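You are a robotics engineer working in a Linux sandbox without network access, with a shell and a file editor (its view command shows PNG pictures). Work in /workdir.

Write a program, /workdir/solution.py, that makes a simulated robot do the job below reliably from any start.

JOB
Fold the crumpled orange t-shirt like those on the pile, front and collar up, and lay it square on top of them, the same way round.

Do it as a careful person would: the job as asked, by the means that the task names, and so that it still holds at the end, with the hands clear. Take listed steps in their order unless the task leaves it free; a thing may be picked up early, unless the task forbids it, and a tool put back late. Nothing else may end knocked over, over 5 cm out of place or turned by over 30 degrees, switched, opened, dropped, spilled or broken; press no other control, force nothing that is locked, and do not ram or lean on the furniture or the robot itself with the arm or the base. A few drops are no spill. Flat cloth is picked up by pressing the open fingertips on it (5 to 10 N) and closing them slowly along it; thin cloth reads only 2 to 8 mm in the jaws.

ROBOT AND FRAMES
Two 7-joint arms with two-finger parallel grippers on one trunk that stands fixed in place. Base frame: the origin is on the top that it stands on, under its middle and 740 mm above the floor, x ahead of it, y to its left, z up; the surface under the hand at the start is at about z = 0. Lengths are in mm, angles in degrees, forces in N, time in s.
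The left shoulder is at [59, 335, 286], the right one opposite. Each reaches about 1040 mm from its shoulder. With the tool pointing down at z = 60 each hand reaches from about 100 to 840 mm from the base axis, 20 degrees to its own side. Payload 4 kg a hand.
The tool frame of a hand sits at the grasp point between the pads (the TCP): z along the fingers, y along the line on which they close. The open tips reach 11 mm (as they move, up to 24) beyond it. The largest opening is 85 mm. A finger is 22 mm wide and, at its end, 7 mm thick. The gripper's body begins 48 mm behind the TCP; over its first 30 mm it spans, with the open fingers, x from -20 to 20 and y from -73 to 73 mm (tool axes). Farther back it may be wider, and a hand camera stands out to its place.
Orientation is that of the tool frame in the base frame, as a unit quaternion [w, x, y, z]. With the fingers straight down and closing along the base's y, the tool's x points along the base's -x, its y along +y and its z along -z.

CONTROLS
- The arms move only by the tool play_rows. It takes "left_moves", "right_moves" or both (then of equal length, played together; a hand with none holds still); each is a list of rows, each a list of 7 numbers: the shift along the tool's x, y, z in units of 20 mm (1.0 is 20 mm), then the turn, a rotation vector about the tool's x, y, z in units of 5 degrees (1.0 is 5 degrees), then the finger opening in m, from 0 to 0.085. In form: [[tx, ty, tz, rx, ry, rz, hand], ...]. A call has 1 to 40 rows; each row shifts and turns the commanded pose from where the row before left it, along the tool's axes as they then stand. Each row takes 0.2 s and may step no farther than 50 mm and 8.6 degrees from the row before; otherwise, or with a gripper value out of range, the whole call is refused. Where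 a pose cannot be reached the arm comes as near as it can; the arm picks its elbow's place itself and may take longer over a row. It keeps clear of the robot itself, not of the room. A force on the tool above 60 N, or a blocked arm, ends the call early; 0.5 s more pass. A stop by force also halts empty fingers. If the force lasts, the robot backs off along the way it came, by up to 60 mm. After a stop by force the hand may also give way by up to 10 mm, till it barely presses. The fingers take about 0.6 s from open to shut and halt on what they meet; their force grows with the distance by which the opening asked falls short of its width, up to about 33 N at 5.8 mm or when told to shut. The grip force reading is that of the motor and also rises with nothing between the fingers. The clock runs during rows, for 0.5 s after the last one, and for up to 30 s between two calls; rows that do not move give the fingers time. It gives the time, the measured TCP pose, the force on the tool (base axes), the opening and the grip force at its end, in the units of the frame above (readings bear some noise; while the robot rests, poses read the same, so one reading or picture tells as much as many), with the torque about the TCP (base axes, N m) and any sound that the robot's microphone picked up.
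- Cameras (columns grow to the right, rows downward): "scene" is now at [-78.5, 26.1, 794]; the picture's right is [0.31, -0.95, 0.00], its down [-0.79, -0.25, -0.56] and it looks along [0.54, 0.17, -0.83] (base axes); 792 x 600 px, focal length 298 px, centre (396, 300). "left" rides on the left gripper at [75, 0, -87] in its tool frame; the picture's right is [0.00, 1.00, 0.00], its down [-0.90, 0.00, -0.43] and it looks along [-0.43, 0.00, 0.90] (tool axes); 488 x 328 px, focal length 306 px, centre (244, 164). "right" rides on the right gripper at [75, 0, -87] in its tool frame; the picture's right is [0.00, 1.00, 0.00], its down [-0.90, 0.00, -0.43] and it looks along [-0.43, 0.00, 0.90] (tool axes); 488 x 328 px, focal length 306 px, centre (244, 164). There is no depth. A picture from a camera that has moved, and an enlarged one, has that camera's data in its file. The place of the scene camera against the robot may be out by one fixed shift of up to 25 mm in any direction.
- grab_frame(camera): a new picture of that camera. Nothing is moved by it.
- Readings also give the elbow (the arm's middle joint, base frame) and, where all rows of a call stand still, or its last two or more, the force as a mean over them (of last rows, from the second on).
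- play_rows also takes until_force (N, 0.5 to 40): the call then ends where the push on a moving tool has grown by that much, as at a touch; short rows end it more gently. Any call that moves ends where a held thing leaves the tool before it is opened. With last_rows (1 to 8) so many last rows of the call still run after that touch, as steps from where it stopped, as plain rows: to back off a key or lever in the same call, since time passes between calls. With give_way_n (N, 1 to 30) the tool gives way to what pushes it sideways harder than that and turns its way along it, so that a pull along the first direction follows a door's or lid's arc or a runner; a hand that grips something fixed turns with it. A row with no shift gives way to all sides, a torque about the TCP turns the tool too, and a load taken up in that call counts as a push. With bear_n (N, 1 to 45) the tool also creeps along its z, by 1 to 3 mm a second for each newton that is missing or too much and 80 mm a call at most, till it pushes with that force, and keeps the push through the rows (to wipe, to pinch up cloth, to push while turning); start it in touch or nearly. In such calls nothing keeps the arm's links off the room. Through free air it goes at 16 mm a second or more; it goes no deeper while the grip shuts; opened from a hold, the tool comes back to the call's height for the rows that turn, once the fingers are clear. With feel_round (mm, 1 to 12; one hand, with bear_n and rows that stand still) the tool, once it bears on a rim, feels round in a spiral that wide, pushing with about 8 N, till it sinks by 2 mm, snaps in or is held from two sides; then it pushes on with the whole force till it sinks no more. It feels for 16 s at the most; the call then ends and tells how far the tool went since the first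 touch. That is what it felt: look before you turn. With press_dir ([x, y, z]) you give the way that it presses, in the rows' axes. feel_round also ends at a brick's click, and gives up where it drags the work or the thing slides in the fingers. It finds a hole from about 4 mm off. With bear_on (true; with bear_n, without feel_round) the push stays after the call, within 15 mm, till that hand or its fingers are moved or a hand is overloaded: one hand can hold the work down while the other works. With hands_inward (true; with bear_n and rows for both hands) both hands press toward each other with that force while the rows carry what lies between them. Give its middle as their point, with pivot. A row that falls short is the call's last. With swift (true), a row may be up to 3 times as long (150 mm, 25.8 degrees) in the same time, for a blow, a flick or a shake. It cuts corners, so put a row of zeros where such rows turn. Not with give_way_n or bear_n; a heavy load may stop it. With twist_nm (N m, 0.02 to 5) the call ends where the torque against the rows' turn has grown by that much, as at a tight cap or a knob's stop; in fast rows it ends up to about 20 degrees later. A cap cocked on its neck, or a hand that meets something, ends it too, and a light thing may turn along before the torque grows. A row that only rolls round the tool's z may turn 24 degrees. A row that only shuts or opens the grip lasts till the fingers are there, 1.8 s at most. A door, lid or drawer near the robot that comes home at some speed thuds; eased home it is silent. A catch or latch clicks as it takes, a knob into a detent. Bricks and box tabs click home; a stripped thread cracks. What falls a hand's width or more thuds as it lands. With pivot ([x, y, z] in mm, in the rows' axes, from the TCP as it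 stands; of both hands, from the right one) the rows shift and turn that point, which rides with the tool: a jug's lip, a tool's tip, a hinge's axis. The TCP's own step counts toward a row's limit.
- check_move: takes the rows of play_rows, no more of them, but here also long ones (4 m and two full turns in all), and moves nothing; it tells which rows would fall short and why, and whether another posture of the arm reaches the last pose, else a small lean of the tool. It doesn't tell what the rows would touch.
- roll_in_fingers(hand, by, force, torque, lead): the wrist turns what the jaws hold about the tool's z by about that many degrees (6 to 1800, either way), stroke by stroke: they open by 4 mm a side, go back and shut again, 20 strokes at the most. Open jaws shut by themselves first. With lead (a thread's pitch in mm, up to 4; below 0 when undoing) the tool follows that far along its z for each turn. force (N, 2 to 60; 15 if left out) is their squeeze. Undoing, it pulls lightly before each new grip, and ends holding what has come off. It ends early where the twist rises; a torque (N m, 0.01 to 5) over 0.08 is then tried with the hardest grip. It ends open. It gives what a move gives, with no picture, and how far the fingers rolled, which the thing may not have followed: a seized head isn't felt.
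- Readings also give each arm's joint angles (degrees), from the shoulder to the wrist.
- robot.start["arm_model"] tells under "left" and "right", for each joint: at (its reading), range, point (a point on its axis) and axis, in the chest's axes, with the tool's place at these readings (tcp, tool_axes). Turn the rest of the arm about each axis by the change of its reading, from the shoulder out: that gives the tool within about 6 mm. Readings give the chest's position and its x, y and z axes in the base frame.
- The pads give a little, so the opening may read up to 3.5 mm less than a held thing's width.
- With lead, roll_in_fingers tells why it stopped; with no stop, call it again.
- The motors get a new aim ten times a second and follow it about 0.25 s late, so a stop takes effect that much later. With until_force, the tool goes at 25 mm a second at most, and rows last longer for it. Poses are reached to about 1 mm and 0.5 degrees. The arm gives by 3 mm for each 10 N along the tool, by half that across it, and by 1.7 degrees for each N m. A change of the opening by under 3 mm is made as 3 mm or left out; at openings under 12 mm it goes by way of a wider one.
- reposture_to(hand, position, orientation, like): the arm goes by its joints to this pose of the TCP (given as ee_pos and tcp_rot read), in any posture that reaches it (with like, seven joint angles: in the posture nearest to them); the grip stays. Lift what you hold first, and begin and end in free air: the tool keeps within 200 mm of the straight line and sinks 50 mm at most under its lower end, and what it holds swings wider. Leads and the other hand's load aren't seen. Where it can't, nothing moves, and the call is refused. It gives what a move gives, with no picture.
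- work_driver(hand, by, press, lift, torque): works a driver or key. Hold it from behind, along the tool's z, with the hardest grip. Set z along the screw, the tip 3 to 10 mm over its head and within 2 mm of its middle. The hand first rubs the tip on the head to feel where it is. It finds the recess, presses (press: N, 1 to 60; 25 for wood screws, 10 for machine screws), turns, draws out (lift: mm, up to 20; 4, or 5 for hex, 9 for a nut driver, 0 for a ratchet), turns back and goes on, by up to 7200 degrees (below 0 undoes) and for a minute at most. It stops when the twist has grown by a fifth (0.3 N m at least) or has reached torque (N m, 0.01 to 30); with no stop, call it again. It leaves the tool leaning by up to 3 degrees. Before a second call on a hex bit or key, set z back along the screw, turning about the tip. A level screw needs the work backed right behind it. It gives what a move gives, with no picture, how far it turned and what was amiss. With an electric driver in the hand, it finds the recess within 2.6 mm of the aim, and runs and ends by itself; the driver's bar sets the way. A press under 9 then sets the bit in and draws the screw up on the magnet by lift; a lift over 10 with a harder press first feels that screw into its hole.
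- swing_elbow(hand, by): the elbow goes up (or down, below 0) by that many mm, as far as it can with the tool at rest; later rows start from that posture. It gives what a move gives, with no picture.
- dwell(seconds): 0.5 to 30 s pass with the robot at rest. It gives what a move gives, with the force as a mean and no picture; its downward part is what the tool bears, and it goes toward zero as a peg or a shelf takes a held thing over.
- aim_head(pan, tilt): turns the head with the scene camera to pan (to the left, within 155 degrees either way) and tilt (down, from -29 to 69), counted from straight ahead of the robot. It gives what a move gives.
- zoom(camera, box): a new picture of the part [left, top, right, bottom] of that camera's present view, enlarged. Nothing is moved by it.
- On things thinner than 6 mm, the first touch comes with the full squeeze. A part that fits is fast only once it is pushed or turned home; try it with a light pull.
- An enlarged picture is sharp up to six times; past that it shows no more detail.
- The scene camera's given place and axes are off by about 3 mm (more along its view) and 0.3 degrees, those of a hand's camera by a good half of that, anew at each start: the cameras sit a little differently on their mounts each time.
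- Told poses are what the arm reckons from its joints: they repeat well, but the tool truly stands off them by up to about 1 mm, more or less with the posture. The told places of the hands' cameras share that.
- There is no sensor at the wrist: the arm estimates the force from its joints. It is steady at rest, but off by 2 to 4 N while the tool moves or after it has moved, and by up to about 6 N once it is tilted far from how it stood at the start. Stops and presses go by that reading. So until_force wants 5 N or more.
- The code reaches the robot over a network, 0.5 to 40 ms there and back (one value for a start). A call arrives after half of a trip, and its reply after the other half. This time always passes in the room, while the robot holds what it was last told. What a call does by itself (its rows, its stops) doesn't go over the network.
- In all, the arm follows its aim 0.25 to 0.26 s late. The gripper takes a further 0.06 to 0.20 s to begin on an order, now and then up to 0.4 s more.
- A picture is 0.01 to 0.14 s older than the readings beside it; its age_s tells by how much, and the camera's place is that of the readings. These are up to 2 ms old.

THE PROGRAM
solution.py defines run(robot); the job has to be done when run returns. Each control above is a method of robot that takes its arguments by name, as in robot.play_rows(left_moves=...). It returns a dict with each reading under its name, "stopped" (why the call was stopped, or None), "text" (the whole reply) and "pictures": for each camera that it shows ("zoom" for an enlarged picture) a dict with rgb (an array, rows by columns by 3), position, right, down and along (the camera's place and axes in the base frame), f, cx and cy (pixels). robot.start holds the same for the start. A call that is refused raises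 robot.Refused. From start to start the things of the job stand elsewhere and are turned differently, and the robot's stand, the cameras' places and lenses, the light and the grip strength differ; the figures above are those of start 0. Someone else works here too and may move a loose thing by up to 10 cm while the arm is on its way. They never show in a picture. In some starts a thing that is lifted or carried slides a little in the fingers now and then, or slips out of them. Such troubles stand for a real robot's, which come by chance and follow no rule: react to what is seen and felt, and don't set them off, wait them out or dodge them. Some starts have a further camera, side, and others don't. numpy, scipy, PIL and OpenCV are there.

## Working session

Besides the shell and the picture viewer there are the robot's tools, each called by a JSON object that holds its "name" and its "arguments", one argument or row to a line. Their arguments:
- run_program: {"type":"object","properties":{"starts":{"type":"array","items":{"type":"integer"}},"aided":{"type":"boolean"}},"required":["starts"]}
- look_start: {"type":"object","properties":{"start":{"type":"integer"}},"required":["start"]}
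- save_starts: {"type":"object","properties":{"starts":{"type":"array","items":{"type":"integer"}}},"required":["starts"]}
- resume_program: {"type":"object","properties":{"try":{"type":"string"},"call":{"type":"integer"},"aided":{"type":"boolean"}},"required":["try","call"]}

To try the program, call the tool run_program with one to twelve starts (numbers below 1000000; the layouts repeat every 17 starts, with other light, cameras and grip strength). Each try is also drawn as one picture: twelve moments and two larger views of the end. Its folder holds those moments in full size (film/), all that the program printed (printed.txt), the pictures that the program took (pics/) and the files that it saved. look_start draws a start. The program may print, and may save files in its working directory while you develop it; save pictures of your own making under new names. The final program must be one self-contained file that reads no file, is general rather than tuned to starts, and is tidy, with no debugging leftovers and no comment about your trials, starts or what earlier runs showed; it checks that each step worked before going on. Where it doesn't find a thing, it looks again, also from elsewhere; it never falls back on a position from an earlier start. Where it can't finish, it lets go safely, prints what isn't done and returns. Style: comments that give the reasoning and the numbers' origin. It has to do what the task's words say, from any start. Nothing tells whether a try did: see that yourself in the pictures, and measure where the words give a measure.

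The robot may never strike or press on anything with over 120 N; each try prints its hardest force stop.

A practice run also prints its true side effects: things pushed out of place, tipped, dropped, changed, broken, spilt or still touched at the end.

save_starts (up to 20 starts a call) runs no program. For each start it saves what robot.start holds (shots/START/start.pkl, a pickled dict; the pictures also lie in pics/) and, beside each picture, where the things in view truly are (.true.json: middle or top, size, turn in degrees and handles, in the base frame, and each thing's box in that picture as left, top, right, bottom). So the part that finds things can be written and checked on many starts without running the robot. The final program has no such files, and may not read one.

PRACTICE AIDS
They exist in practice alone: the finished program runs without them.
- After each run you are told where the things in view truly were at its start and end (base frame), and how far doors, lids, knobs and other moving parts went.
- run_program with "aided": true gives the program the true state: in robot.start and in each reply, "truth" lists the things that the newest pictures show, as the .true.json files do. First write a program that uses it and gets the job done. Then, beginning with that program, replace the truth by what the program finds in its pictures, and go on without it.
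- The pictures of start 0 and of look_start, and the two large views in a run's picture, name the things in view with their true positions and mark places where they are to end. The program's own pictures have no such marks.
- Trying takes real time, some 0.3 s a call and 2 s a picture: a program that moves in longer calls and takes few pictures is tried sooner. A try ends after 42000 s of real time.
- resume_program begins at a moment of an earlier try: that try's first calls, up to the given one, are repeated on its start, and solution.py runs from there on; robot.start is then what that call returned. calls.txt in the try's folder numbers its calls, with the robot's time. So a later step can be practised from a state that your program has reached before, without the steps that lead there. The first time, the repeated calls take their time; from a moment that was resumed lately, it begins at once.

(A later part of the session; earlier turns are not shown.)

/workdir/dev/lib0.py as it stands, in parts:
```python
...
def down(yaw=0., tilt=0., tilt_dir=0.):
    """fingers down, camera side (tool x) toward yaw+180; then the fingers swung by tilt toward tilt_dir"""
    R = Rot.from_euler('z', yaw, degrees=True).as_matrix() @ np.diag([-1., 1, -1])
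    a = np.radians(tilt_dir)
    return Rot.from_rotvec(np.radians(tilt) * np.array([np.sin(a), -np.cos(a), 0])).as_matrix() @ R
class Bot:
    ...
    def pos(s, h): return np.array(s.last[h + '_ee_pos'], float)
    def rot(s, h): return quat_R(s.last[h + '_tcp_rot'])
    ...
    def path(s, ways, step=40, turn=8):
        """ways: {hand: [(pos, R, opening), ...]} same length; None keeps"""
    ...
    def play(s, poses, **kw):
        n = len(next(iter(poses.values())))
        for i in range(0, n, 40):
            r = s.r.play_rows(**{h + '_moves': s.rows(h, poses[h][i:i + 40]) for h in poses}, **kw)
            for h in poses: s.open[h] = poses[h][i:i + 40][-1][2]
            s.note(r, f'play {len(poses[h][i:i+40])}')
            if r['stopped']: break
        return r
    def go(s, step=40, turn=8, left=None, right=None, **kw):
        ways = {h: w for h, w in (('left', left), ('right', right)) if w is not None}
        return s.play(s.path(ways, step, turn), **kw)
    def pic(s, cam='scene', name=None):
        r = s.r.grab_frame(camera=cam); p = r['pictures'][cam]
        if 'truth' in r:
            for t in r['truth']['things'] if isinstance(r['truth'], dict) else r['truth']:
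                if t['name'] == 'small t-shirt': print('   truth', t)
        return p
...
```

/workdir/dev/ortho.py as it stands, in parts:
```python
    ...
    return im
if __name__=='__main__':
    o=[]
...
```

```bash
cd /workdir; ls -R runs/003_start0; cat runs/003_start0/calls.txt; cut -c1-400 runs/003_start0/printed.txt | grep -v joint
```

```text
runs/003_start0:
calls.txt
film
film.png
pics
printed.txt
solution.py

runs/003_start0/film:
00_0s.png
01_0s.png
02_5s.png
03_5s.png
04_11s.png
05_11s.png
06_14s.png
07_14s.png
08_16s.png
09_16s.png
10_16s.png
11_16s.png

runs/003_start0/pics:
000_left.json
000_left.png
000_right.json
000_right.png
000_scene.json
000_scene.png
001_zoom.json
001_zoom.png
003_left.json
003_left.png
005_left.json
005_left.png
009_left.json
009_left.png
012_left.json
012_left.png
014_scene.json
014_scene.png
015_left.json
015_left.png
016_right.json
016_right.png
018_scene.json
018_scene.png
1 0.1 s zoom
2 1.7 s play_rows
3 1.7 s grab_frame
4 4.0 s play_rows
5 4.0 s grab_frame
6 5.3 s play_rows
7 7.4 s play_rows
8 7.4 s grab_frame
9 10.7 s play_rows
10 10.7 s grab_frame
11 13.7 s play_rows
12 13.7 s grab_frame
13 13.7 s grab_frame
14 13.7 s grab_frame
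15 16.2 s dwell
16 16.2 s grab_frame
[{'name': 'small t-shirt', 'centre': [428.0, 216.0, 24.0], 'corners': [[334.0, 260.0, 21.0], [361.0, 115.0, 27.0], [531.0, 154.0, 3.0], [447.0, 342.0, 7.0]], 'top_z': 68.0, 'own_corners': [[401.0, 156.0, 1.0], [504.0, 195.0, 1.0], [391.0, 270.0, 1.0], [475.0, 189.0, 11.0]], 'lies_open': 0.22, 'neck': [387.0, 221.0, 2.0]}, {'name': 'folded small t-shirt', 'centre': [655.0, 484.0, 31.0], 'size': [18
{'position': array([-78.5,  26.1, 794. ]), 'right': array([ 0.3056, -0.9521,  0.    ]), 'down': array([-0.7857, -0.2522, -0.5648]), 'along': array([ 0.5378,  0.1726, -0.8252]), 'f': 1231.8, 'cx': 545.0, 'cy': 455.2, 'age_s': 0.102} (600, 792, 3)
[2s t=1.7] play 5 stop=None l [560.2, 484.0, 250.0] F[0.2, 2.9, -3.1] o85.3 g0.0 q[-1.1, 33.0, 28.3, 74.7, -15.4, 76.1, -150.7] | r [375.3, 26.0, 328.0] F[0.0, 0.0, 0.2] o85.3 g0.1 q[52.3, 22.7, 6.3, 73.9, -2.6, 83.4, 133.8]
t: 1.7
left_ee_pos: [560.2, 484.0, 250.0]
left_tcp_rot: [-0.001, 0.0, 1.0, 0.0]
left_contact_force: [0.2, 2.9, -3.1]
left_ft_torque: [-0.32, 0.04, 0.05]
left_opening: 85.3
left_finger_force: 0.0
left_elbow: [292.1, 341.2, 637.1]
right_ee_pos: [375.3, 26.0, 328.0]
right_tcp_rot: [-0.001, 0.0, 1.0, 0.001]
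right_contact_force: [0.0, 0.0, 0.2]
right_ft_torque: [0.02, -0.01, 0.01]
right_opening: 85.3
right_finger_force: 0.1
right_elbow: [163.9, -204.0, 674.0]
chest position: [-0.2, 0.2, 285.9]
chest axes: [[1.0, -0.0001, 0.0], [0.0001, 1.0, 0.0], [0.0, 0.0, 1.0]]
head pan, tilt: [17.8, 55.6] dict_keys([])
   truth {'name': 'small t-shirt', 'centre': [428.0, 216.0, 24.0], 'corners': [[334.0, 260.0, 21.0], [361.0, 115.0, 27.0], [531.0, 154.0, 3.0], [447.0, 342.0, 7.0]], 'top_z': 68.0, 'own_corners': [[401.0, 156.0, 1.0], [504.0, 195.0, 1.0], [391.0, 270.0, 1.0], [475.0, 189.0, 11.0]], 'lies_open': 0.22, 'neck': [387.0, 221.0, 2.0]}
[4s t=4.0] play 8 stop=None l [400.0, 215.8, 199.7] F[0.3, 2.0, -1.0] o85.3 g0.0 q[63.1, 20.0, 58.2, 113.1, -20.1, 57.5, -175.5] | r [299.2, -149.9, 300.0] F[1.0, 1.1, 0.8] o85.3 g0.0 q[44.2, -0.3, 7.7, 108.3, -0.2, 71.9, 143.4]
   truth {'name': 'small t-shirt', 'centre': [428.0, 216.0, 24.0], 'corners': [[334.0, 260.0, 21.0], [361.0, 115.0, 27.0], [531.0, 154.0, 3.0], [447.0, 342.0, 7.0]], 'top_z': 68.0, 'own_corners': [[401.0, 156.0, 1.0], [504.0, 195.0, 1.0], [391.0, 270.0, 1.0], [475.0, 189.0, 11.0]], 'lies_open': 0.22, 'neck': [387.0, 221.0, 2.0]}
[8s t=5.3] play 4 stop=None l [427.8, 215.9, 59.7] F[-0.4, 2.3, -2.7] o60.5 g0.1 q[50.2, 40.2, 48.6, 118.2, -45.8, 42.7, -152.3] | r [299.2, -149.4, 300.0] F[1.0, 1.4, 1.0] o85.3 g0.1 q[44.3, -0.1, 7.6, 108.1, -0.1, 72.0, 143.3]
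[35s t=7.4] play 11 stop=stopped in row 8 (left hand): the force on the tool changed by as much as was asked; the commanded pose now lies on the row's line, as far along as the tool got l [428.8, 215.4, 31.5] F[-0.8, 2.3, 1.1] o60.5 g0.9 q[47.3, 43.1, 44.4, 119.2, -50.6, 38.8, -148.3] | r [299.3, -149.4, 300.0] F[1.0, 1.5, 0.8] o85.3 g0.0 q[44.3, -0.1, 7.6, 108.1, -0.1, 72.0, 143.3]
t: 7.4
left_ee_pos: [428.8, 215.4, 31.5]
left_tcp_rot: [0.0, 0.0, 1.0, -0.004]
left_contact_force: [-0.8, 2.3, 1.1]
left_ft_torque: [-0.34, -0.2, 0.05]
left_opening: 60.5
left_finger_force: 0.9
left_elbow: [261.9, 120.8, 590.1]
right_ee_pos: [299.3, -149.4, 300.0]
right_tcp_rot: [-0.001, 0.0, 1.0, 0.001]
right_contact_force: [1.0, 1.5, 0.8]
right_ft_torque: [-0.13, 0.35, -0.04]
right_opening: 85.3
right_finger_force: 0.0
right_elbow: [64.0, -333.9, 707.2]
chest position: [-0.2, 0.2, 285.9]
chest axes: [[1.0, 0.0, 0.0001], [0.0, 1.0, 0.0], [-0.0001, 0.0, 1.0]]
head pan, tilt: [17.8, 55.6]
stopped in row 8 (left hand): the force on the tool changed by as much as was asked; the commanded pose now lies on the row's line, as far along as the tool got
   truth {'name': 'small t-shirt', 'centre': [430.0, 217.0, 18.0], 'corners': [[335.0, 260.0, 25.0], [369.0, 117.0, 38.0], [531.0, 155.0, 4.0], [447.0, 342.0, 1.0]], 'top_z': 62.0, 'own_corners': [[401.0, 156.0, 1.0], [504.0, 195.0, 1.0], [391.0, 271.0, 1.0], [476.0, 189.0, 10.0]], 'lies_open': 0.22, 'neck': [384.0, 222.0, 2.0]}
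[90s t=10.7] play 7 stop=None l [429.2, 214.6, 35.6] F[-0.7, -0.7, 5.7] o7.2 g19.8 q[48.0, 42.7, 45.1, 119.1, -50.0, 39.1, -149.0] | r [299.3, -149.4, 300.0] F[1.1, 1.4, 0.9] o85.3 g0.0 q[44.3, -0.1, 7.6, 108.1, -0.1, 72.0, 143.3]
t: 10.7
left_ee_pos: [429.2, 214.6, 35.6]
left_tcp_rot: [0.002, 0.0, 1.0, -0.002]
left_contact_force: [-0.7, -0.7, 5.7]
left_mean force: [-1.18, -0.49, 7.22]
left_ft_torque: [-0.18, -0.19, 0.06]
left_opening: 7.2
left_finger_force: 19.8
left_elbow: [258.0, 120.0, 591.9]
right_ee_pos: [299.3, -149.4, 300.0]
right_tcp_rot: [-0.001, 0.0, 1.0, 0.001]
right_contact_force: [1.1, 1.4, 0.9]
right_mean force: [1.03, 1.34, 0.88]
right_ft_torque: [-0.12, 0.35, -0.05]
right_opening: 85.3
right_finger_force: 0.0
right_elbow: [64.0, -333.9, 707.2]
chest position: [-0.2, 0.2, 285.9]
chest axes: [[1.0, 0.0, 0.0001], [0.0, 1.0, 0.0], [-0.0001, 0.0, 1.0]]
head pan, tilt: [17.8, 55.6]
   truth {'name': 'small t-shirt', 'centre': [430.0, 219.0, 19.0], 'corners': [[333.0, 268.0, 26.0], [372.0, 134.0, 45.0], [531.0, 159.0, 4.0], [455.0, 335.0, 2.0]], 'top_z': 63.0, 'own_corners': [[400.0, 169.0, 1.0], [506.0, 198.0, 1.0], [391.0, 271.0, 1.0], [477.0, 195.0, 10.0]], 'lies_open': 0.2, 'neck': [377.0, 225.0, 1.0]}
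[119s t=13.7] play 12 stop=None l [427.1, 216.0, 497.9] F[-1.9, 0.7, -1.8] o6.8 g18.2 q[64.2, 25.0, 88.8, 58.7, -28.2, 117.5, -169.5] | r [299.3, -149.4, 300.0] F[1.0, 1.4, 0.9] o85.3 g0.0 q[44.3, -0.1, 7.6, 108.1, -0.1, 72.0, 143.3]
   truth {'name': 'small t-shirt', 'centre': [431.0, 224.0, 403.0], 'corners': [[354.0, 259.0, 313.0], [373.0, 145.0, 396.0], [551.0, 188.0, 379.0], [465.0, 286.0, 357.0]], 'top_z': 507.0, 'own_corners': [[454.0, 219.0, 338.0], [504.0, 233.0, 311.0], [412.0, 288.0, 277.0], [477.0, 223.0, 438.0]], 'lies_open': 0.14, 'neck': [369.0, 209.0, 314.0]}
   truth {'name': 'small t-shirt', 'centre': [431.0, 224.0, 403.0], 'corners': [[354.0, 259.0, 314.0], [373.0, 145.0, 396.0], [551.0, 188.0, 379.0], [464.0, 287.0, 357.0]], 'top_z': 507.0, 'own_corners': [[454.0, 219.0, 338.0], [503.0, 233.0, 311.0], [412.0, 287.0, 277.0], [477.0, 223.0, 438.0]], 'lies_open': 0.14, 'neck': [369.0, 209.0, 315.0]}
   truth {'name': 'small t-shirt', 'centre': [431.0, 224.0, 403.0], 'corners': [[354.0, 259.0, 314.0], [373.0, 145.0, 396.0], [551.0, 188.0, 379.0], [464.0, 287.0, 357.0]], 'top_z': 507.0, 'own_corners': [[454.0, 219.0, 338.0], [503.0, 233.0, 311.0], [411.0, 287.0, 277.0], [477.0, 223.0, 438.0]], 'lies_open': 0.14, 'neck': [369.0, 209.0, 315.0]}
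[144s t=16.2] dwell stop=None l [427.1, 216.1, 498.2] F[-1.9, 0.8, -1.4] o6.8 g18.8 q[64.1, 24.9, 88.8, 58.7, -28.3, 117.5, -169.4] | r [299.3, -149.4, 300.0] F[0.9, 1.3, 1.0] o85.3 g0.1 q[44.3, -0.1, 7.6, 108.1, -0.1, 72.0, 143.3]
   truth {'name': 'small t-shirt', 'centre': [431.0, 225.0, 404.0], 'corners': [[353.0, 261.0, 315.0], [373.0, 145.0, 395.0], [551.0, 188.0, 379.0], [464.0, 288.0, 358.0]], 'top_z': 507.0, 'own_corners': [[454.0, 220.0, 339.0], [503.0, 234.0, 311.0], [410.0, 289.0, 277.0], [477.0, 223.0, 438.0]], 'lies_open': 0.14, 'neck': [369.0, 211.0, 315.0]}
```

View /workdir/runs/003_start0/film.png

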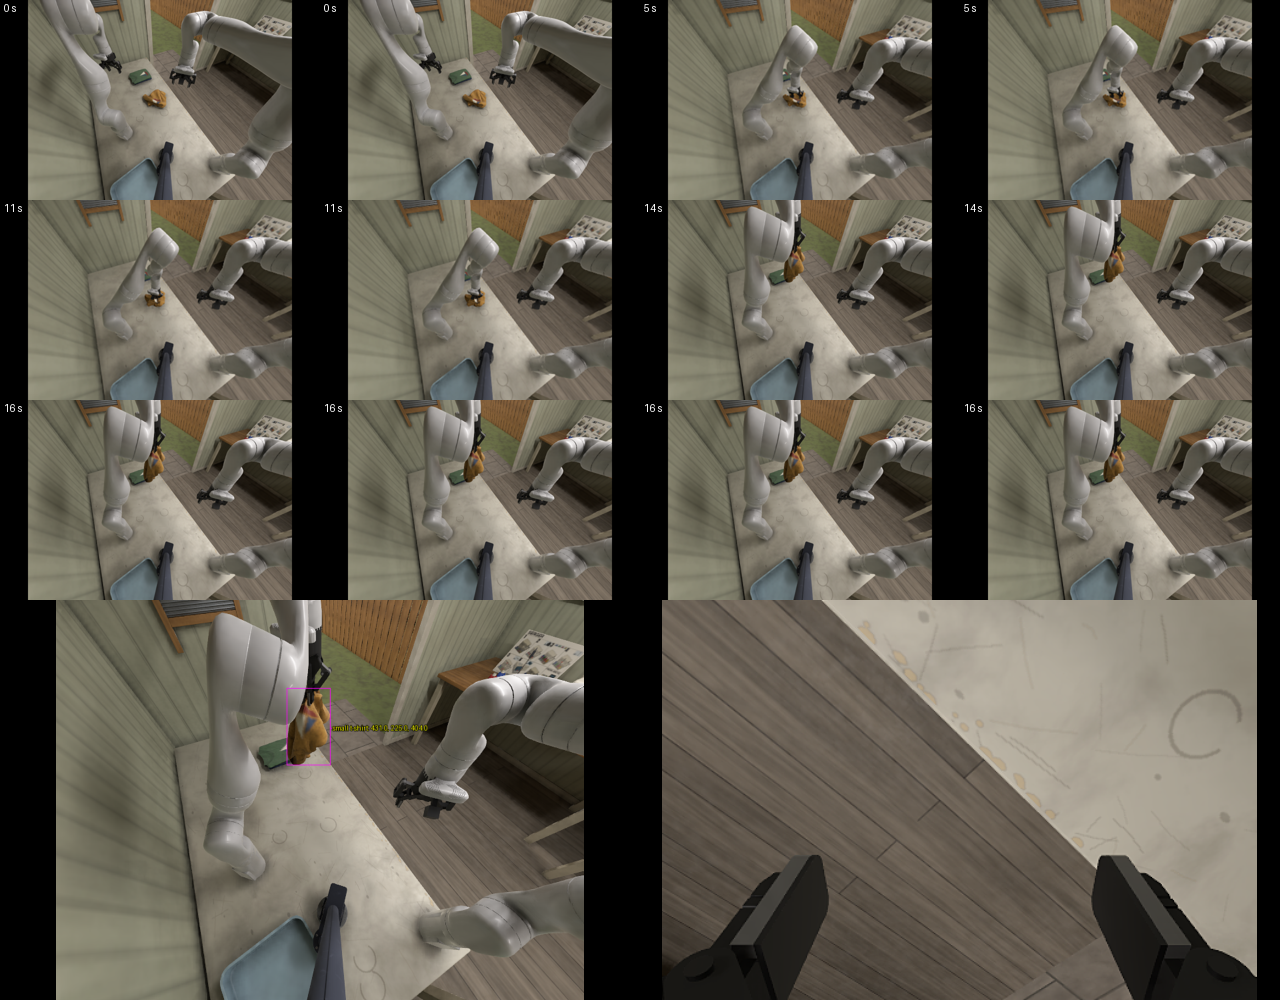

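```bash
cd /workdir; which gcc g++ cc clang tcc rustc go as ld; cat > dev/mont.py <<'E'
import sys,cv2,numpy as np,os
def mont(files,out,cols=3,w=660,h=500):
    rows=(len(files)+cols-1)//cols
    M=np.zeros((rows*h,cols*w,3),np.uint8)
    for i,f in enumerate(files):
        im=cv2.imread(f) if isinstance(f,str) else f
        s=min(w/im.shape[1],h/im.shape[0]); im=cv2.resize(im,None,fx=s,fy=s,interpolation=cv2.INTER_AREA if s<1 else cv2.INTER_CUBIC)[:h,:w].copy()
        if isinstance(f,str): cv2.putText(im,os.path.basename(f),(4,16),0,.5,(0,255,255),1)
        M[i//cols*h:i//cols*h+im.shape[0],i%cols*w:i%cols*w+im.shape[1]]=im
    cv2.imwrite(out,M)
if __name__=='__main__':
    c=int(sys.argv[1]); w=int(sys.argv[2])
    mont(sys.argv[3:],'/workdir/dev/m.png',c,w,int(w*.76))
E
cd runs/003_start0/pics; python3 /workdir/dev/mont.py 3 660 001_zoom.png 003_left.png 005_left.png 009_left.png 012_left.png 015_left.png
```

```text
which: no gcc in (/usr/local/sbin:/usr/local/bin:/usr/sbin:/usr/bin:/sbin:/bin)
which: no g++ in (/usr/local/sbin:/usr/local/bin:/usr/sbin:/usr/bin:/sbin:/bin)
which: no cc in (/usr/local/sbin:/usr/local/bin:/usr/sbin:/usr/bin:/sbin:/bin)
which: no clang in (/usr/local/sbin:/usr/local/bin:/usr/sbin:/usr/bin:/sbin:/bin)
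which: no tcc in (/usr/local/sbin:/usr/local/bin:/usr/sbin:/usr/bin:/sbin:/bin)
which: no rustc in (/usr/local/sbin:/usr/local/bin:/usr/sbin:/usr/bin:/sbin:/bin)
which: no go in (/usr/local/sbin:/usr/local/bin:/usr/sbin:/usr/bin:/sbin:/bin)
which: no as in (/usr/local/sbin:/usr/local/bin:/usr/sbin:/usr/bin:/sbin:/bin)
which: no ld in (/usr/local/sbin:/usr/local/bin:/usr/sbin:/usr/bin:/sbin:/bin)
```

View /workdir/dev/m.png

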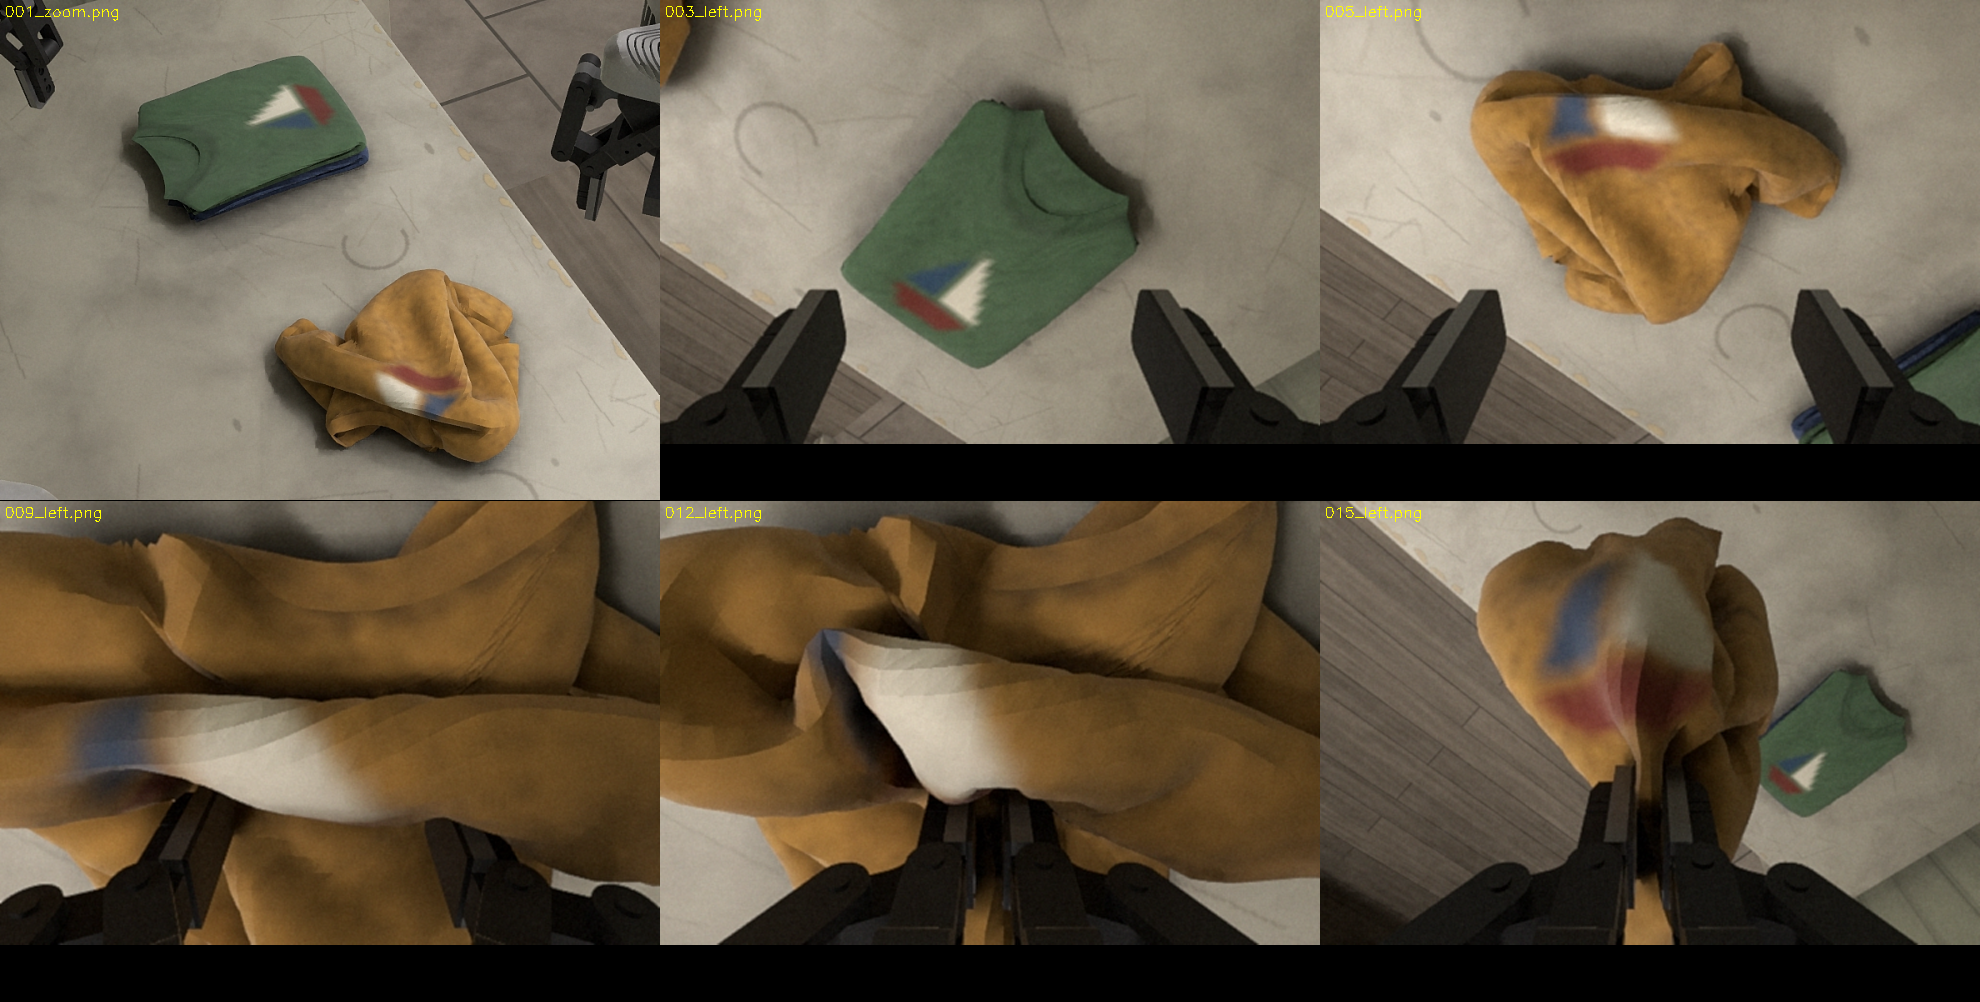

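```bash
cd /workdir; cat > dev/kin.py <<'E'
import numpy as np
from scipy.spatial.transform import Rotation as Rot
def rodr(a, t):
    K = np.array([[0, -a[2], a[1]], [a[2], 0, -a[0]], [-a[1], a[0], 0]])
    return np.eye(3) + np.sin(t) * K + (1 - np.cos(t)) * K @ K
class Arm:
    def __init__(s, start, h):
        m = start['arm_model'][h]; c = np.array(start['chest position'])
        s.q0 = np.array(m['at']); s.lim = np.array(m['range'])
        s.pt = np.array(m['point']) + c; s.ax = np.array(m['axis']); s.ax /= np.linalg.norm(s.ax, axis=1)[:, None]
        s.tcp = np.array(m['tcp']) + c; s.R = np.array(m['tool_axes']).T
    def fk(s, q):
        R = np.eye(3); t = np.zeros(3); P = []; A = []
        for i in range(7):
            P.append(R @ s.pt[i] + t); A.append(R @ s.ax[i])
            r = rodr(s.ax[i], np.radians(q[i] - s.q0[i]))
            t = t + R @ (s.pt[i] - r @ s.pt[i]); R = R @ r
        return R @ s.tcp + t, R @ s.R, np.array(P), np.array(A)
    def ik(s, p, Q, q, it=60, pull=0.3):
        q = np.array(q, float)
        for k in range(it):
            x, R, P, A = s.fk(q)
            e = np.r_[(p - x) / 300, Rot.from_matrix(Q @ R.T).as_rotvec()]
            J = np.vstack([np.cross(A, x - P).T / 300, A.T])
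            Ji = J.T @ np.linalg.inv(J @ J.T + 1e-3 * np.eye(6))
            g = np.zeros(7); g[2] = -np.radians(q[2]) * pull
            d = Ji @ e + (np.eye(7) - Ji @ J) @ g * (k < it - 10)
            d *= min(1, .3 / (np.abs(d).max() + 1e-9))
            q = np.clip(q + np.degrees(d), s.lim[:, 0], s.lim[:, 1])
        x, R, P, A = s.fk(q)
        return q, np.linalg.norm(p - x), np.degrees(Rot.from_matrix(Q @ R.T).magnitude()), P
E
cat > dev/k1.py <<'E'
import sys; sys.path.insert(0,'dev')
import pickle,numpy as np
from kin import *; from lib0 import *
np.set_printoptions(precision=0,suppress=True,linewidth=200)
s=pickle.load(open('shots/0/start.pkl','rb'))
L,Rr=Arm(s,'left'),Arm(s,'right')
print(L.fk([64.2, 25.0, 88.8, 58.7, -28.2, 117.5, -169.5])[:2])
print(L.fk(np.zeros(7))[2],L.fk(np.zeros(7))[0],L.fk(np.zeros(7))[1])
def tst(A,p,tilt,spin=0):
    p=np.array(p,float); hd=np.degrees(np.arctan2(p[1]-A.pt[0][1],p[0]-60))
    Q=down(hd+180+spin,tilt,hd)
    sg=-1 if A is L else 1
    q,e,a,P=A.ik(p,Q,[sg*hd,20,0,90,0,60,0])
    print('L' if A is L else 'R',p,tilt,'q',q,round(e),round(a),'elbow',P[3],'v',round((P[3][1]-P[3][0])/1.414),'wrist',P[5])
for A in (L,Rr):
    for z,t in ((650,45),(650,60),(700,60),(700,90),(100,90),(100,70),(100,45),(300,90)):
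        tst(A,[450,180,z],t)
E
python3 dev/k1.py
```

```text
(array([427., 216., 498.]), array([[-1.,  0.,  0.],
       [ 0.,  1.,  0.],
       [-0.,  0., -1.]]))
[[  60.  330.  158.]
 [  60.  336.  286.]
 [  60.  342.  496.]
 [  60.  336.  707.]
 [  60.  329.  915.]
 [  60.  329. 1021.]
 [  60.  329. 1189.]] [  60.  329. 1331.] [[-1. -0. -0.]
 [ 0. -1. -0.]
 [-0. -0.  1.]]
L [450. 180. 650.] 45 q [21. -9.  0. 67. -0. 77.  0.] 0 0 elbow [ -1. 359. 701.] v 254 wrist [246. 259. 869.]
L [450. 180. 650.] 60 q [ 21. -19.   0.  87.  -1.  53.   1.] 0 0 elbow [-69. 384. 683.] v 321 wrist [200. 277. 805.]
L [450. 180. 700.] 60 q [ 21. -16.   0.  75.  -1.  62.   1.] 0 0 elbow [-48. 376. 690.] v 301 wrist [200. 277. 855.]
L [450. 180. 700.] 90 q [ 21. -29.   0. 111.  -1.   8.   1.] 0 0 elbow [-127.  408.  655.] v 379 wrist [161. 291. 700.]
L [450. 180. 100.] 90 q [ -25.  116.  -28.  145.   64. -117.   88.] 18 4 elbow [402. 495. 104.] v 66 wrist [168. 286.  77.]
L [450. 180. 100.] 70 q [  16.   79.   -5.  145.    2. -117.    8.] 88 3 elbow [458. 220. 365.] v -168 wrist [241. 260. 141.]
L [450. 180. 100.] 45 q [ 19.  34.  -2. 145.  -1. -52.   1.] 77 8 elbow [282. 257. 636.] v -17 wrist [284. 244. 322.]
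L [450. 180. 300.] 90 q [  17.   46.   -5.  145.    1. -117.    4.] 133 16 elbow [352. 245. 576.] v -76 wrist [285. 243. 269.]
R [450. 180. 650.] 45 q [52. 26.  0. 23. -0. 86.  0.] 0 0 elbow [ 177. -187.  664.] v -257 wrist [317.   6. 869.]
R [450. 180. 650.] 60 q [52. 11.  0. 60. -0. 50.  0.] 0 0 elbow [ 112. -271.  699.] v -271 wrist [287. -33. 805.]
R [450. 180. 700.] 60 q [52. 14.  0. 45. -0. 61.  0.] 0 0 elbow [ 128. -251.  694.] v -268 wrist [287. -33. 855.]
R [450. 180. 700.] 90 q [50.  3. -3. 89.  6. -1. -6.] 0 0 elbow [  76. -319.  706.] v -279 wrist [262. -66. 700.]
R [450. 180. 100.] 90 q [  52.   73.    0.  120.    0. -103.    0.] 0 0 elbow [310. -14. 406.] v -229 wrist [262. -66. 100.]
R [450. 180. 100.] 70 q [ 52.  56.   0. 124.   0. -70.  -0.] 0 0 elbow [278. -56. 520.] v -236 wrist [273. -51. 206.]
R [450. 180. 100.] 45 q [ 52.  42.  -0. 111.   0. -18.  -0.] 0 0 elbow [ 236. -111.  599.] v -245 wrist [317.   6. 319.]
R [450. 180. 300.] 90 q [ 52.  40.   0. 129.   0. -79.  -0.] 0 0 elbow [ 229. -119.  608.] v -246 wrist [262. -66. 300.]
```

```bash
cd /workdir; cat >> dev/lib0.py <<'E'
BASE = {'left': np.array([60., 330]), 'right': np.array([60., -330])}
def unit(a): return np.array([np.cos(np.radians(a)), np.sin(np.radians(a))])
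def ang(v): return float(np.degrees(np.arctan2(v[1], v[0])))
def wrap(a, m=360): return (a + m / 2) % m - m / 2
def heading(h, p): return ang(np.array(p[:2]) - BASE[h])
def tool(h, p, cam=None, tilt=0., tdir=None):
    """cam: direction in which the hand camera stands out (default: outward)"""
    hd = heading(h, p)
    return down((hd if cam is None else cam) + 180, tilt, hd if tdir is None else tdir)
def cam_for(h, p, close_dir):
    hd = heading(h, p)
    return hd + wrap(close_dir + 90 - hd, 180)
def orange(rgb):
    f = cv2.GaussianBlur(rgb, (0, 0), 1).astype('f') + 1
    r, g, b = f[..., 0], f[..., 1], f[..., 2]
    return ((r - b) / r > .55) & (g / r > .42) & (g / r < .78) & (r > 25)
def P3(p, z): return np.array([p[0], p[1], z], float)
def UV(u, v): return np.array([u - v, u + v]) / np.sqrt(2)
def T(b):
    r = b.r.grab_frame(camera='scene')
    for t in r['truth']:
        if t['name'] == 'small t-shirt':
            print('   own', t['own_corners'], 'neck', t['neck'], 'open', t['lies_open'], 'top', t['top_z']); return t
def turn_to(b, ways):
    """roll the wrists the way their joints allow"""
    poses = {}
    for h, cam in ways.items():
        p, R = b.pos(h), b.rot(h); hd = heading(h, p)
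        a0 = wrap(ang(R[:, 0]) - hd); a1 = wrap(cam - hd)
        poses[h] = (p, R, a1 - a0)
    n = max(int(abs(v[2]) // 22) + 1 for v in poses.values())
    b.play({h: [(p, Rot.from_euler('z', d * k / n, degrees=True).as_matrix() @ R, b.open[h]) for k in range(1, n + 1)] for h, (p, R, d) in poses.items()})
E
cat > dev/e2.py <<'E'
def pinch(b, h, p, close, w=0.045, z=30):
    R = tool(h, p, cam_for(h, p, close))
    b.go(**{h: [(P3(p, 120), R, w)]}, step=48)
    b.pic(h)
    b.go(**{h: [(P3(p, z), R, w)]})
    P = b.pos(h)
    b.play({h: [(P, R, o) for o in (w, w, w, w * .7, w * .4, 0)]}, bear_n=7)
    b.pic(h)
def run(robot):
    b = Bot(robot)
    turn_to(b, {h: heading(h, b.pos(h)) for h in BASE})
    t = T(b)
    c = np.array(t['centre'][:2])
    Pr, Pl = UV(230, -150), UV(540, -130)
    park = {'left': P3(UV(650, 120), 300), 'right': P3(UV(130, -330), 300)}
    b.go(right=[(park['right'], tool('right', park['right']))])
    pinch(b, 'left', c, 45, 0.06, 40)
    h, o, land, d = 'left', 'right', Pr, unit(45)
    for k in range(2):
        top = 420 if k == 0 else 660
        mid = UV(400, -150)
        b.go(**{h: [(P3(b.pos(h), 150),), (P3(mid, top), tool(h, mid, None, 20 if k == 0 else 55))]}, step=48)
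        if k: b.go(**{h: [(P3(land, top), tool(h, land, None, 55))]}, step=30)
        t = T(b)
        C = np.array(t['own_corners']); i = int(np.argmin(C[:, 2])); L = b.pos(h)[2] - C[i, 2]
        print('lowest', i, 'L', L)
        e = land + d * min(260, L * .8)
        b.go(**{h: [(P3(land, L), tool(h, land, None, 10 if k == 0 else 50)), (P3(e, L - min(200, L * .6)), tool(h, e, None, 0 if k == 0 else 20))]}, step=40)
        t = T(b)
        p = np.array(t['own_corners'][i][:2])
        pinch(b, o, p + d * 12, 45)
        t = T(b)
        if k == 0:
            b.go(**{h: [(None, None, .06), (None, None, .06), (park[h], tool(h, park[h]))]})
        h, o, land, d = o, h, Pl, -d
    pl, pr = UV(620, -150), UV(160, -150)
    b.go(left=[(P3(b.pos('left'), 150),), (P3(pl, 420), tool('left', pl, ang(b.rot('left')[:, 0])))], right=[(None,), (P3(pr, 420), tool('right', pr, None, 20))])
    T(b)
E
cat dev/lib0.py dev/e2.py > solution.py; sed -i "s/f\"{h\[0\]} {r\[h+'_ee_pos'\]} F{r\[h+'_contact_force'\]} o{r\[h+'_opening'\]} g{r\[h+'_finger_force'\]} q{r\[h+'_joint angles'\]}\"/f\"{h[0]} {[round(x) for x in r[h+'_ee_pos']]} F{r[h+'_contact_force']} o{r[h+'_opening']} g{r[h+'_finger_force']} q{[round(x) for x in r.get(h+'_joint angles',[])]}\"/; s/if t\['name'\] == 'small t-shirt': print('   truth', t)/pass/" dev/lib0.py; cat dev/lib0.py dev/e2.py > solution.py; python3 -c "import solution"
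```

```text
(no output)
```

{"name": "run_program", "arguments": {
  "starts": [0,3,6],
  "aided": true
}}

```text
start 0: the program ran to its end; ended at 56 s after 32 calls; force stops 0; side effects: fd tee is still touched; picture: runs/004_start0/film.png
truly, at the start (base frame, mm): small t-shirt middle [428.0, 216.0, 24.0], its own corners (two of the hem, then the upper outer ends) [[401.0, 156.0, 1.0], [504.0, 195.0, 1.0], [391.0, 270.0, 1.0], [475.0, 189.0, 11.0]], the middle of its top edge [387.0, 221.0, 2.0], 22% lying open; folded small t-shirt middle [655.0, 484.0, 31.0], turned 46.0 degrees; folded small t-shirt middle [661.0, 489.0, 10.0], turned 44.0 degrees
truly, at the end (base frame, mm): small t-shirt middle [371.0, 159.0, 367.0], its own corners (two of the hem, then the upper outer ends) [[526.0, 297.0, 382.0], [547.0, 270.0, 400.0], [283.0, 144.0, 315.0], [380.0, 119.0, 217.0]], the middle of its top edge [243.0, 87.0, 367.0], 21% lying open
o6.5 g26.0 q[-10, 36, -46, 118, 39, 42, -38] | r [301, 156, 35] F[1.1, 0.1, 6.9] o7.9 g7.5 q[83, 52, 34, 86, -35, 53, 98]
   own [[324.0, 67.0, 4.0], [358.0, 52.0, 2.0], [294.0, 148.0, 0.0], [421.0, 127.0, 21.0]] neck [244.0, 114.0, 4.0] open 0.19 top 96.0
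[344s t=33.4] play 13 stop=None l [374, 545, 301] F[0.0, 1.5, -2.3] o59.8 g0.0 q[-70, 15, -45, 95, 12, 75, -12] | r [300, 155, 35] F[0.3, 0.0, 5.6] o7.6 g5.5 q[83, 52, 34, 86, -34, 53, 98]
[405s t=37.7] play 15 stop=None l [374, 544, 300] F[1.0, 2.4, -0.3] o59.8 g0.1 q[-69, 16, -45, 95, 12, 74, -12] | r [387, 177, 656] F[-1.7, 1.2, 0.2] o4.3 g32.8 q[103, 12, 65, 58, -25, 62, 14]
[426s t=40.3] play 5 stop=None l [374, 544, 300] F[0.6, 2.4, -0.5] o59.8 g0.1 q[-69, 16, -45, 95, 12, 74, -12] | r [473, 288, 658] F[-0.6, -0.5, 1.3] o4.3 g32.4 q[58, 40, 60, 2, -58, 83, 1]
   own [[475.0, 296.0, 257.0], [539.0, 288.0, 324.0], [542.0, 360.0, 546.0], [432.0, 303.0, 392.0]] neck [482.0, 369.0, 622.0] open 0.1 top 687.0
lowest 0 L 401.29999999999995
[464s t=45.1] play 16 stop=None l [374, 544, 300] F[0.8, 2.5, -0.5] o59.8 g0.1 q[-69, 16, -45, 95, 12, 74, -12] | r [290, 104, 206] F[-0.3, -0.4, 0.4] o4.3 g32.6 q[106, 27, 61, 110, -42, 43, 38]
   own [[444.0, 253.0, 2.0], [469.0, 222.0, 23.0], [325.0, 173.0, 63.0], [312.0, 150.0, 1.0]] neck [267.0, 163.0, 140.0] open 0.19 top 209.0
[488s t=48.4] play 10 stop=None l [436, 245, 120] F[2.0, 2.0, -1.0] o44.6 g0.0 q[-24, 37, -53, 112, 38, 51, -6] | r [290, 104, 206] F[-0.6, -0.3, 0.3] o4.3 g32.1 q[105, 27, 61, 110, -42, 43, 38]
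[498s t=49.6] play 3 stop=None l [435, 244, 31] F[0.6, 2.7, -0.5] o44.6 g0.1 q[-16, 45, -43, 117, 51, 38, -16] | r [290, 104, 206] F[-0.5, -0.2, 0.3] o4.3 g32.6 q[105, 27, 61, 110, -42, 43, 38]
[528s t=52.5] play 6 stop=None l [436, 243, 32] F[-1.1, 1.4, 6.0] o7.2 g20.5 q[-16, 45, -42, 117, 51, 38, -16] | r [290, 104, 206] F[-0.5, -0.5, 0.5] o4.3 g32.8 q[105, 27, 61, 110, -42, 43, 38]
   own [[439.0, 253.0, 3.0], [468.0, 223.0, 31.0], [327.0, 180.0, 66.0], [312.0, 150.0, 1.0]] neck [267.0, 163.0, 140.0] open 0.19 top 209.0
[568s t=56.2] play 11 stop=stopped in row 11 (left hand): the arm was blocked; the commanded pose is now the measured one l [524, 294, 418] F[-12.7, -11.0, -1.1] o6.8 g19.0 q[-26, 34, -62, 54, 24, 107, 24] | r [235, 18, 427] F[12.2, 13.6, -0.8] o2.9 g30.2 q[160, 22, 129, 97, -29, 76, 34]
   own [[526.0, 297.0, 382.0], [547.0, 270.0, 400.0], [283.0, 144.0, 315.0], [380.0, 120.0, 217.0]] neck [243.0, 87.0, 367.0] open 0.21 top 437.0

start 3: the program ran to its end; ended at 58 s after 32 calls; force stops 0; side effects: fd tee is still touched; picture: runs/004_start3/film.png
truly, at the start (base frame, mm): small t-shirt middle [387.0, 250.0, 24.0], its own corners (two of the hem, then the upper outer ends) [[331.0, 215.0, 1.0], [438.0, 190.0, 1.0], [387.0, 316.0, 1.0], [410.0, 201.0, 11.0]], the middle of its top edge [356.0, 277.0, 2.0], 22% lying open; folded small t-shirt middle [655.0, 484.0, 31.0], turned 46.0 degrees; folded small t-shirt middle [661.0, 489.0, 10.0], turned 44.0 degrees
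truly, at the end (base frame, mm): small t-shirt middle [392.0, 216.0, 341.0], its own corners (two of the hem, then the upper outer ends) [[421.0, 224.0, 243.0], [530.0, 328.0, 378.0], [433.0, 326.0, 168.0], [228.0, 22.0, 400.0]], the middle of its top edge [297.0, 160.0, 243.0], 25% lying open; folded small t-shirt middle [655.0, 484.0, 31.0], turned 46.0 degrees
2 g0.1 q[79, 46, 38, 106, -41, 42, 118]
[316s t=33.4] play 6 stop=None l [404, 189, 94] F[-1.2, -1.6, -0.1] o6.8 g9.3 q[-9, 35, -45, 117, 37, 42, -36] | r [329, 38, 26] F[1.9, 0.3, 6.6] o8.8 g3.2 q[78, 46, 37, 106, -42, 41, 118]
   own [[324.0, 96.0, 4.0], [373.0, 60.0, 2.0], [302.0, 118.0, 1.0], [325.0, 39.0, 1.0]] neck [290.0, 105.0, 4.0] open 0.24 top 100.0
[368s t=37.9] play 13 stop=None l [376, 543, 301] F[-0.1, -0.5, 0.4] o60.5 g0.0 q[-66, 15, -41, 94, 10, 75, -11] | r [329, 38, 26] F[1.4, -0.1, 7.1] o4.8 g23.4 q[78, 46, 37, 106, -42, 41, 118]
[412s t=41.5] play 15 stop=None l [376, 543, 301] F[-0.1, -0.4, 0.4] o60.5 g0.0 q[-66, 15, -41, 94, 10, 75, -11] | r [391, 179, 655] F[0.6, -1.0, -1.2] o4.8 g22.3 q[103, 15, 71, 56, -31, 65, 17]
[429s t=43.7] play 5 stop=None l [376, 543, 301] F[-0.2, -0.4, 0.5] o60.5 g0.1 q[-66, 15, -41, 94, 10, 75, -11] | r [474, 288, 659] F[1.2, -1.9, -2.8] o4.8 g22.3 q[58, 40, 60, 2, -59, 83, 0]
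   own [[426.0, 289.0, 354.0], [554.0, 261.0, 208.0], [485.0, 380.0, 237.0], [487.0, 309.0, 648.0]] neck [411.0, 318.0, 460.0] open 0.12 top 673.0
lowest 1 L 451.0
[459s t=47.6] play 15 stop=None l [376, 543, 301] F[-0.2, -0.5, 0.4] o60.5 g0.1 q[-66, 15, -41, 94, 10, 75, -11] | r [291, 104, 253] F[1.5, -0.8, -0.1] o4.8 g21.8 q[110, 24, 67, 105, -35, 50, 33]
   own [[342.0, 198.0, 1.0], [542.0, 234.0, 2.0], [456.0, 352.0, 1.0], [297.0, 116.0, 230.0]] neck [317.0, 184.0, 39.0] open 0.33 top 254.0
[480s t=50.3] play 10 stop=None l [533, 225, 120] F[-0.6, -0.7, 0.7] o45.6 g0.0 q[-17, 46, -50, 93, 39, 60, 0] | r [291, 104, 252] F[1.7, -0.7, 0.2] o4.8 g22.8 q[110, 24, 67, 104, -35, 50, 33]
[494s t=52.2] play 3 stop=None l [534, 228, 30] F[-0.4, -2.2, 0.8] o45.6 g0.0 q[-14, 53, -43, 97, 46, 50, -5] | r [291, 104, 252] F[1.6, -0.7, 0.2] o4.8 g22.4 q[110, 24, 67, 104, -35, 50, 33]
[522s t=54.9] play 6 stop=None l [535, 227, 29] F[-1.3, -1.8, 7.1] o7.5 g21.7 q[-14, 53, -43, 97, 46, 49, -5] | r [291, 104, 252] F[1.8, -0.6, 0.2] o4.8 g21.7 q[110, 24, 67, 104, -35, 50, 33]
   own [[346.0, 195.0, 2.0], [535.0, 226.0, 1.0], [456.0, 352.0, 1.0], [297.0, 116.0, 230.0]] neck [318.0, 175.0, 34.0] open 0.32 top 253.0
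[559s t=58.0] play 12 stop=None l [539, 329, 417] F[-9.2, -11.3, -1.5] o8.2 g22.5 q[-26, 33, -58, 54, 28, 105, 26] | r [222, 9, 422] F[8.6, 9.0, -0.9] o4.8 g22.4 q[158, 23, 128, 96, -30, 80, 34]
   own [[421.0, 224.0, 243.0], [530.0, 328.0, 378.0], [433.0, 326.0, 168.0], [228.0, 22.0, 400.0]] neck [297.0, 160.0, 243.0] open 0.25 top 422.0

start 6: the program ran to its end; ended at 63 s after 32 calls; force stops 0; side effects: fd tee is still touched; picture: runs/004_start6/film.png
truly, at the start (base frame, mm): small t-shirt middle [343.0, 235.0, 24.0], its own corners (two of the hem, then the upper outer ends) [[301.0, 184.0, 1.0], [410.0, 194.0, 1.0], [322.0, 297.0, 1.0], [380.0, 196.0, 11.0]], the middle of its top edge [305.0, 251.0, 2.0], 22% lying open; folded small t-shirt middle [655.0, 484.0, 31.0], turned 46.0 degrees; folded small t-shirt middle [661.0, 489.0, 10.0], turned 44.0 degrees
truly, at the end (base frame, mm): small t-shirt middle [332.0, 130.0, 359.0], its own corners (two of the hem, then the upper outer ends) [[395.0, 200.0, 218.0], [543.0, 324.0, 401.0], [317.0, 194.0, 279.0], [208.0, -17.0, 254.0]], the middle of its top edge [249.0, 57.0, 328.0], 24% lying open; folded small t-shirt middle [655.0, 484.0, 31.0], turned 46.0 degrees
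51, 35, 92, -36, 49, 102]
[280s t=28.9] play 6 stop=None l [414, 200, 102] F[-2.4, -1.7, -4.4] o6.8 g6.6 q[-12, 35, -46, 115, 36, 44, -35] | r [304, 132, 36] F[1.9, -0.8, 7.7] o3.6 g29.8 q[83, 50, 35, 91, -36, 50, 101]
   own [[340.0, 98.0, 2.0], [394.0, 87.0, 4.0], [297.0, 126.0, 0.0], [334.0, 18.0, 2.0]] neck [259.0, 113.0, 11.0] open 0.23 top 103.0
[335s t=33.0] play 12 stop=None l [374, 544, 300] F[2.2, 0.0, 0.3] o60.9 g0.2 q[-67, 15, -41, 95, 10, 74, -10] | r [304, 131, 36] F[-0.2, -1.3, 7.0] o3.6 g30.0 q[83, 50, 35, 91, -36, 50, 101]
[377s t=36.6] play 15 stop=None l [374, 544, 300] F[1.3, 0.2, 0.2] o60.9 g0.0 q[-67, 15, -41, 95, 10, 74, -10] | r [387, 180, 655] F[2.4, -0.3, -2.2] o3.2 g30.0 q[102, 14, 66, 57, -28, 64, 15]
[403s t=38.8] play 5 stop=None l [374, 544, 300] F[1.2, -0.1, -0.6] o60.9 g0.0 q[-67, 15, -41, 95, 10, 74, -10] | r [474, 288, 660] F[2.1, -1.3, -1.6] o3.2 g29.8 q[58, 40, 56, 2, -55, 83, 1]
   own [[449.0, 283.0, 304.0], [563.0, 307.0, 279.0], [457.0, 393.0, 470.0], [425.0, 317.0, 499.0]] neck [478.0, 348.0, 597.0] open 0.12 top 677.0
lowest 1 L 381.29999999999995
[434s t=43.1] play 16 stop=None l [374, 544, 300] F[1.4, -0.2, -0.6] o60.9 g0.0 q[-67, 15, -41, 95, 10, 74, -10] | r [290, 104, 184] F[0.0, -0.2, 0.4] o3.2 g30.4 q[100, 27, 54, 111, -41, 38, 38]
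   own [[426.0, 256.0, 2.0], [526.0, 247.0, 5.0], [317.0, 243.0, 13.0], [225.0, 76.0, 29.0]] neck [298.0, 139.0, 95.0] open 0.29 top 178.0
[458s t=46.4] play 10 stop=None l [516, 241, 119] F[3.1, -0.8, -0.5] o44.9 g0.1 q[-19, 44, -50, 97, 39, 58, 0] | r [290, 104, 183] F[0.4, -1.0, -0.4] o3.2 g29.7 q[100, 27, 54, 111, -41, 38, 38]
[468s t=47.7] play 3 stop=None l [517, 238, 30] F[0.6, 0.8, 1.0] o44.9 g0.0 q[-15, 52, -43, 101, 47, 47, -6] | r [290, 104, 183] F[0.3, -0.9, -0.4] o3.2 g30.4 q[100, 27, 54, 111, -41, 38, 38]
[566s t=59.8] play 6 stop=None l [517, 237, 27] F[1.8, -0.9, 7.1] o5.3 g3.0 q[-15, 52, -42, 102, 47, 46, -6] | r [290, 104, 183] F[0.3, -0.9, -0.4] o3.2 g29.9 q[100, 27, 54, 111, -41, 38, 38]
   own [[426.0, 257.0, 2.0], [519.0, 238.0, 9.0], [317.0, 243.0, 13.0], [232.0, 70.0, 27.0]] neck [299.0, 137.0, 93.0] open 0.28 top 178.0
[596s t=63.0] play 12 stop=None l [542, 324, 419] F[-7.5, -9.7, -0.2] o3.6 g30.0 q[-25, 34, -58, 52, 28, 107, 26] | r [224, 10, 421] F[8.3, 11.2, -0.9] o3.2 g30.3 q[133, -15, 51, 97, 19, 73, -18]
   own [[394.0, 201.0, 218.0], [543.0, 324.0, 401.0], [317.0, 195.0, 280.0], [208.0, -17.0, 254.0]] neck [250.0, 57.0, 328.0] open 0.25 top 415.0
```

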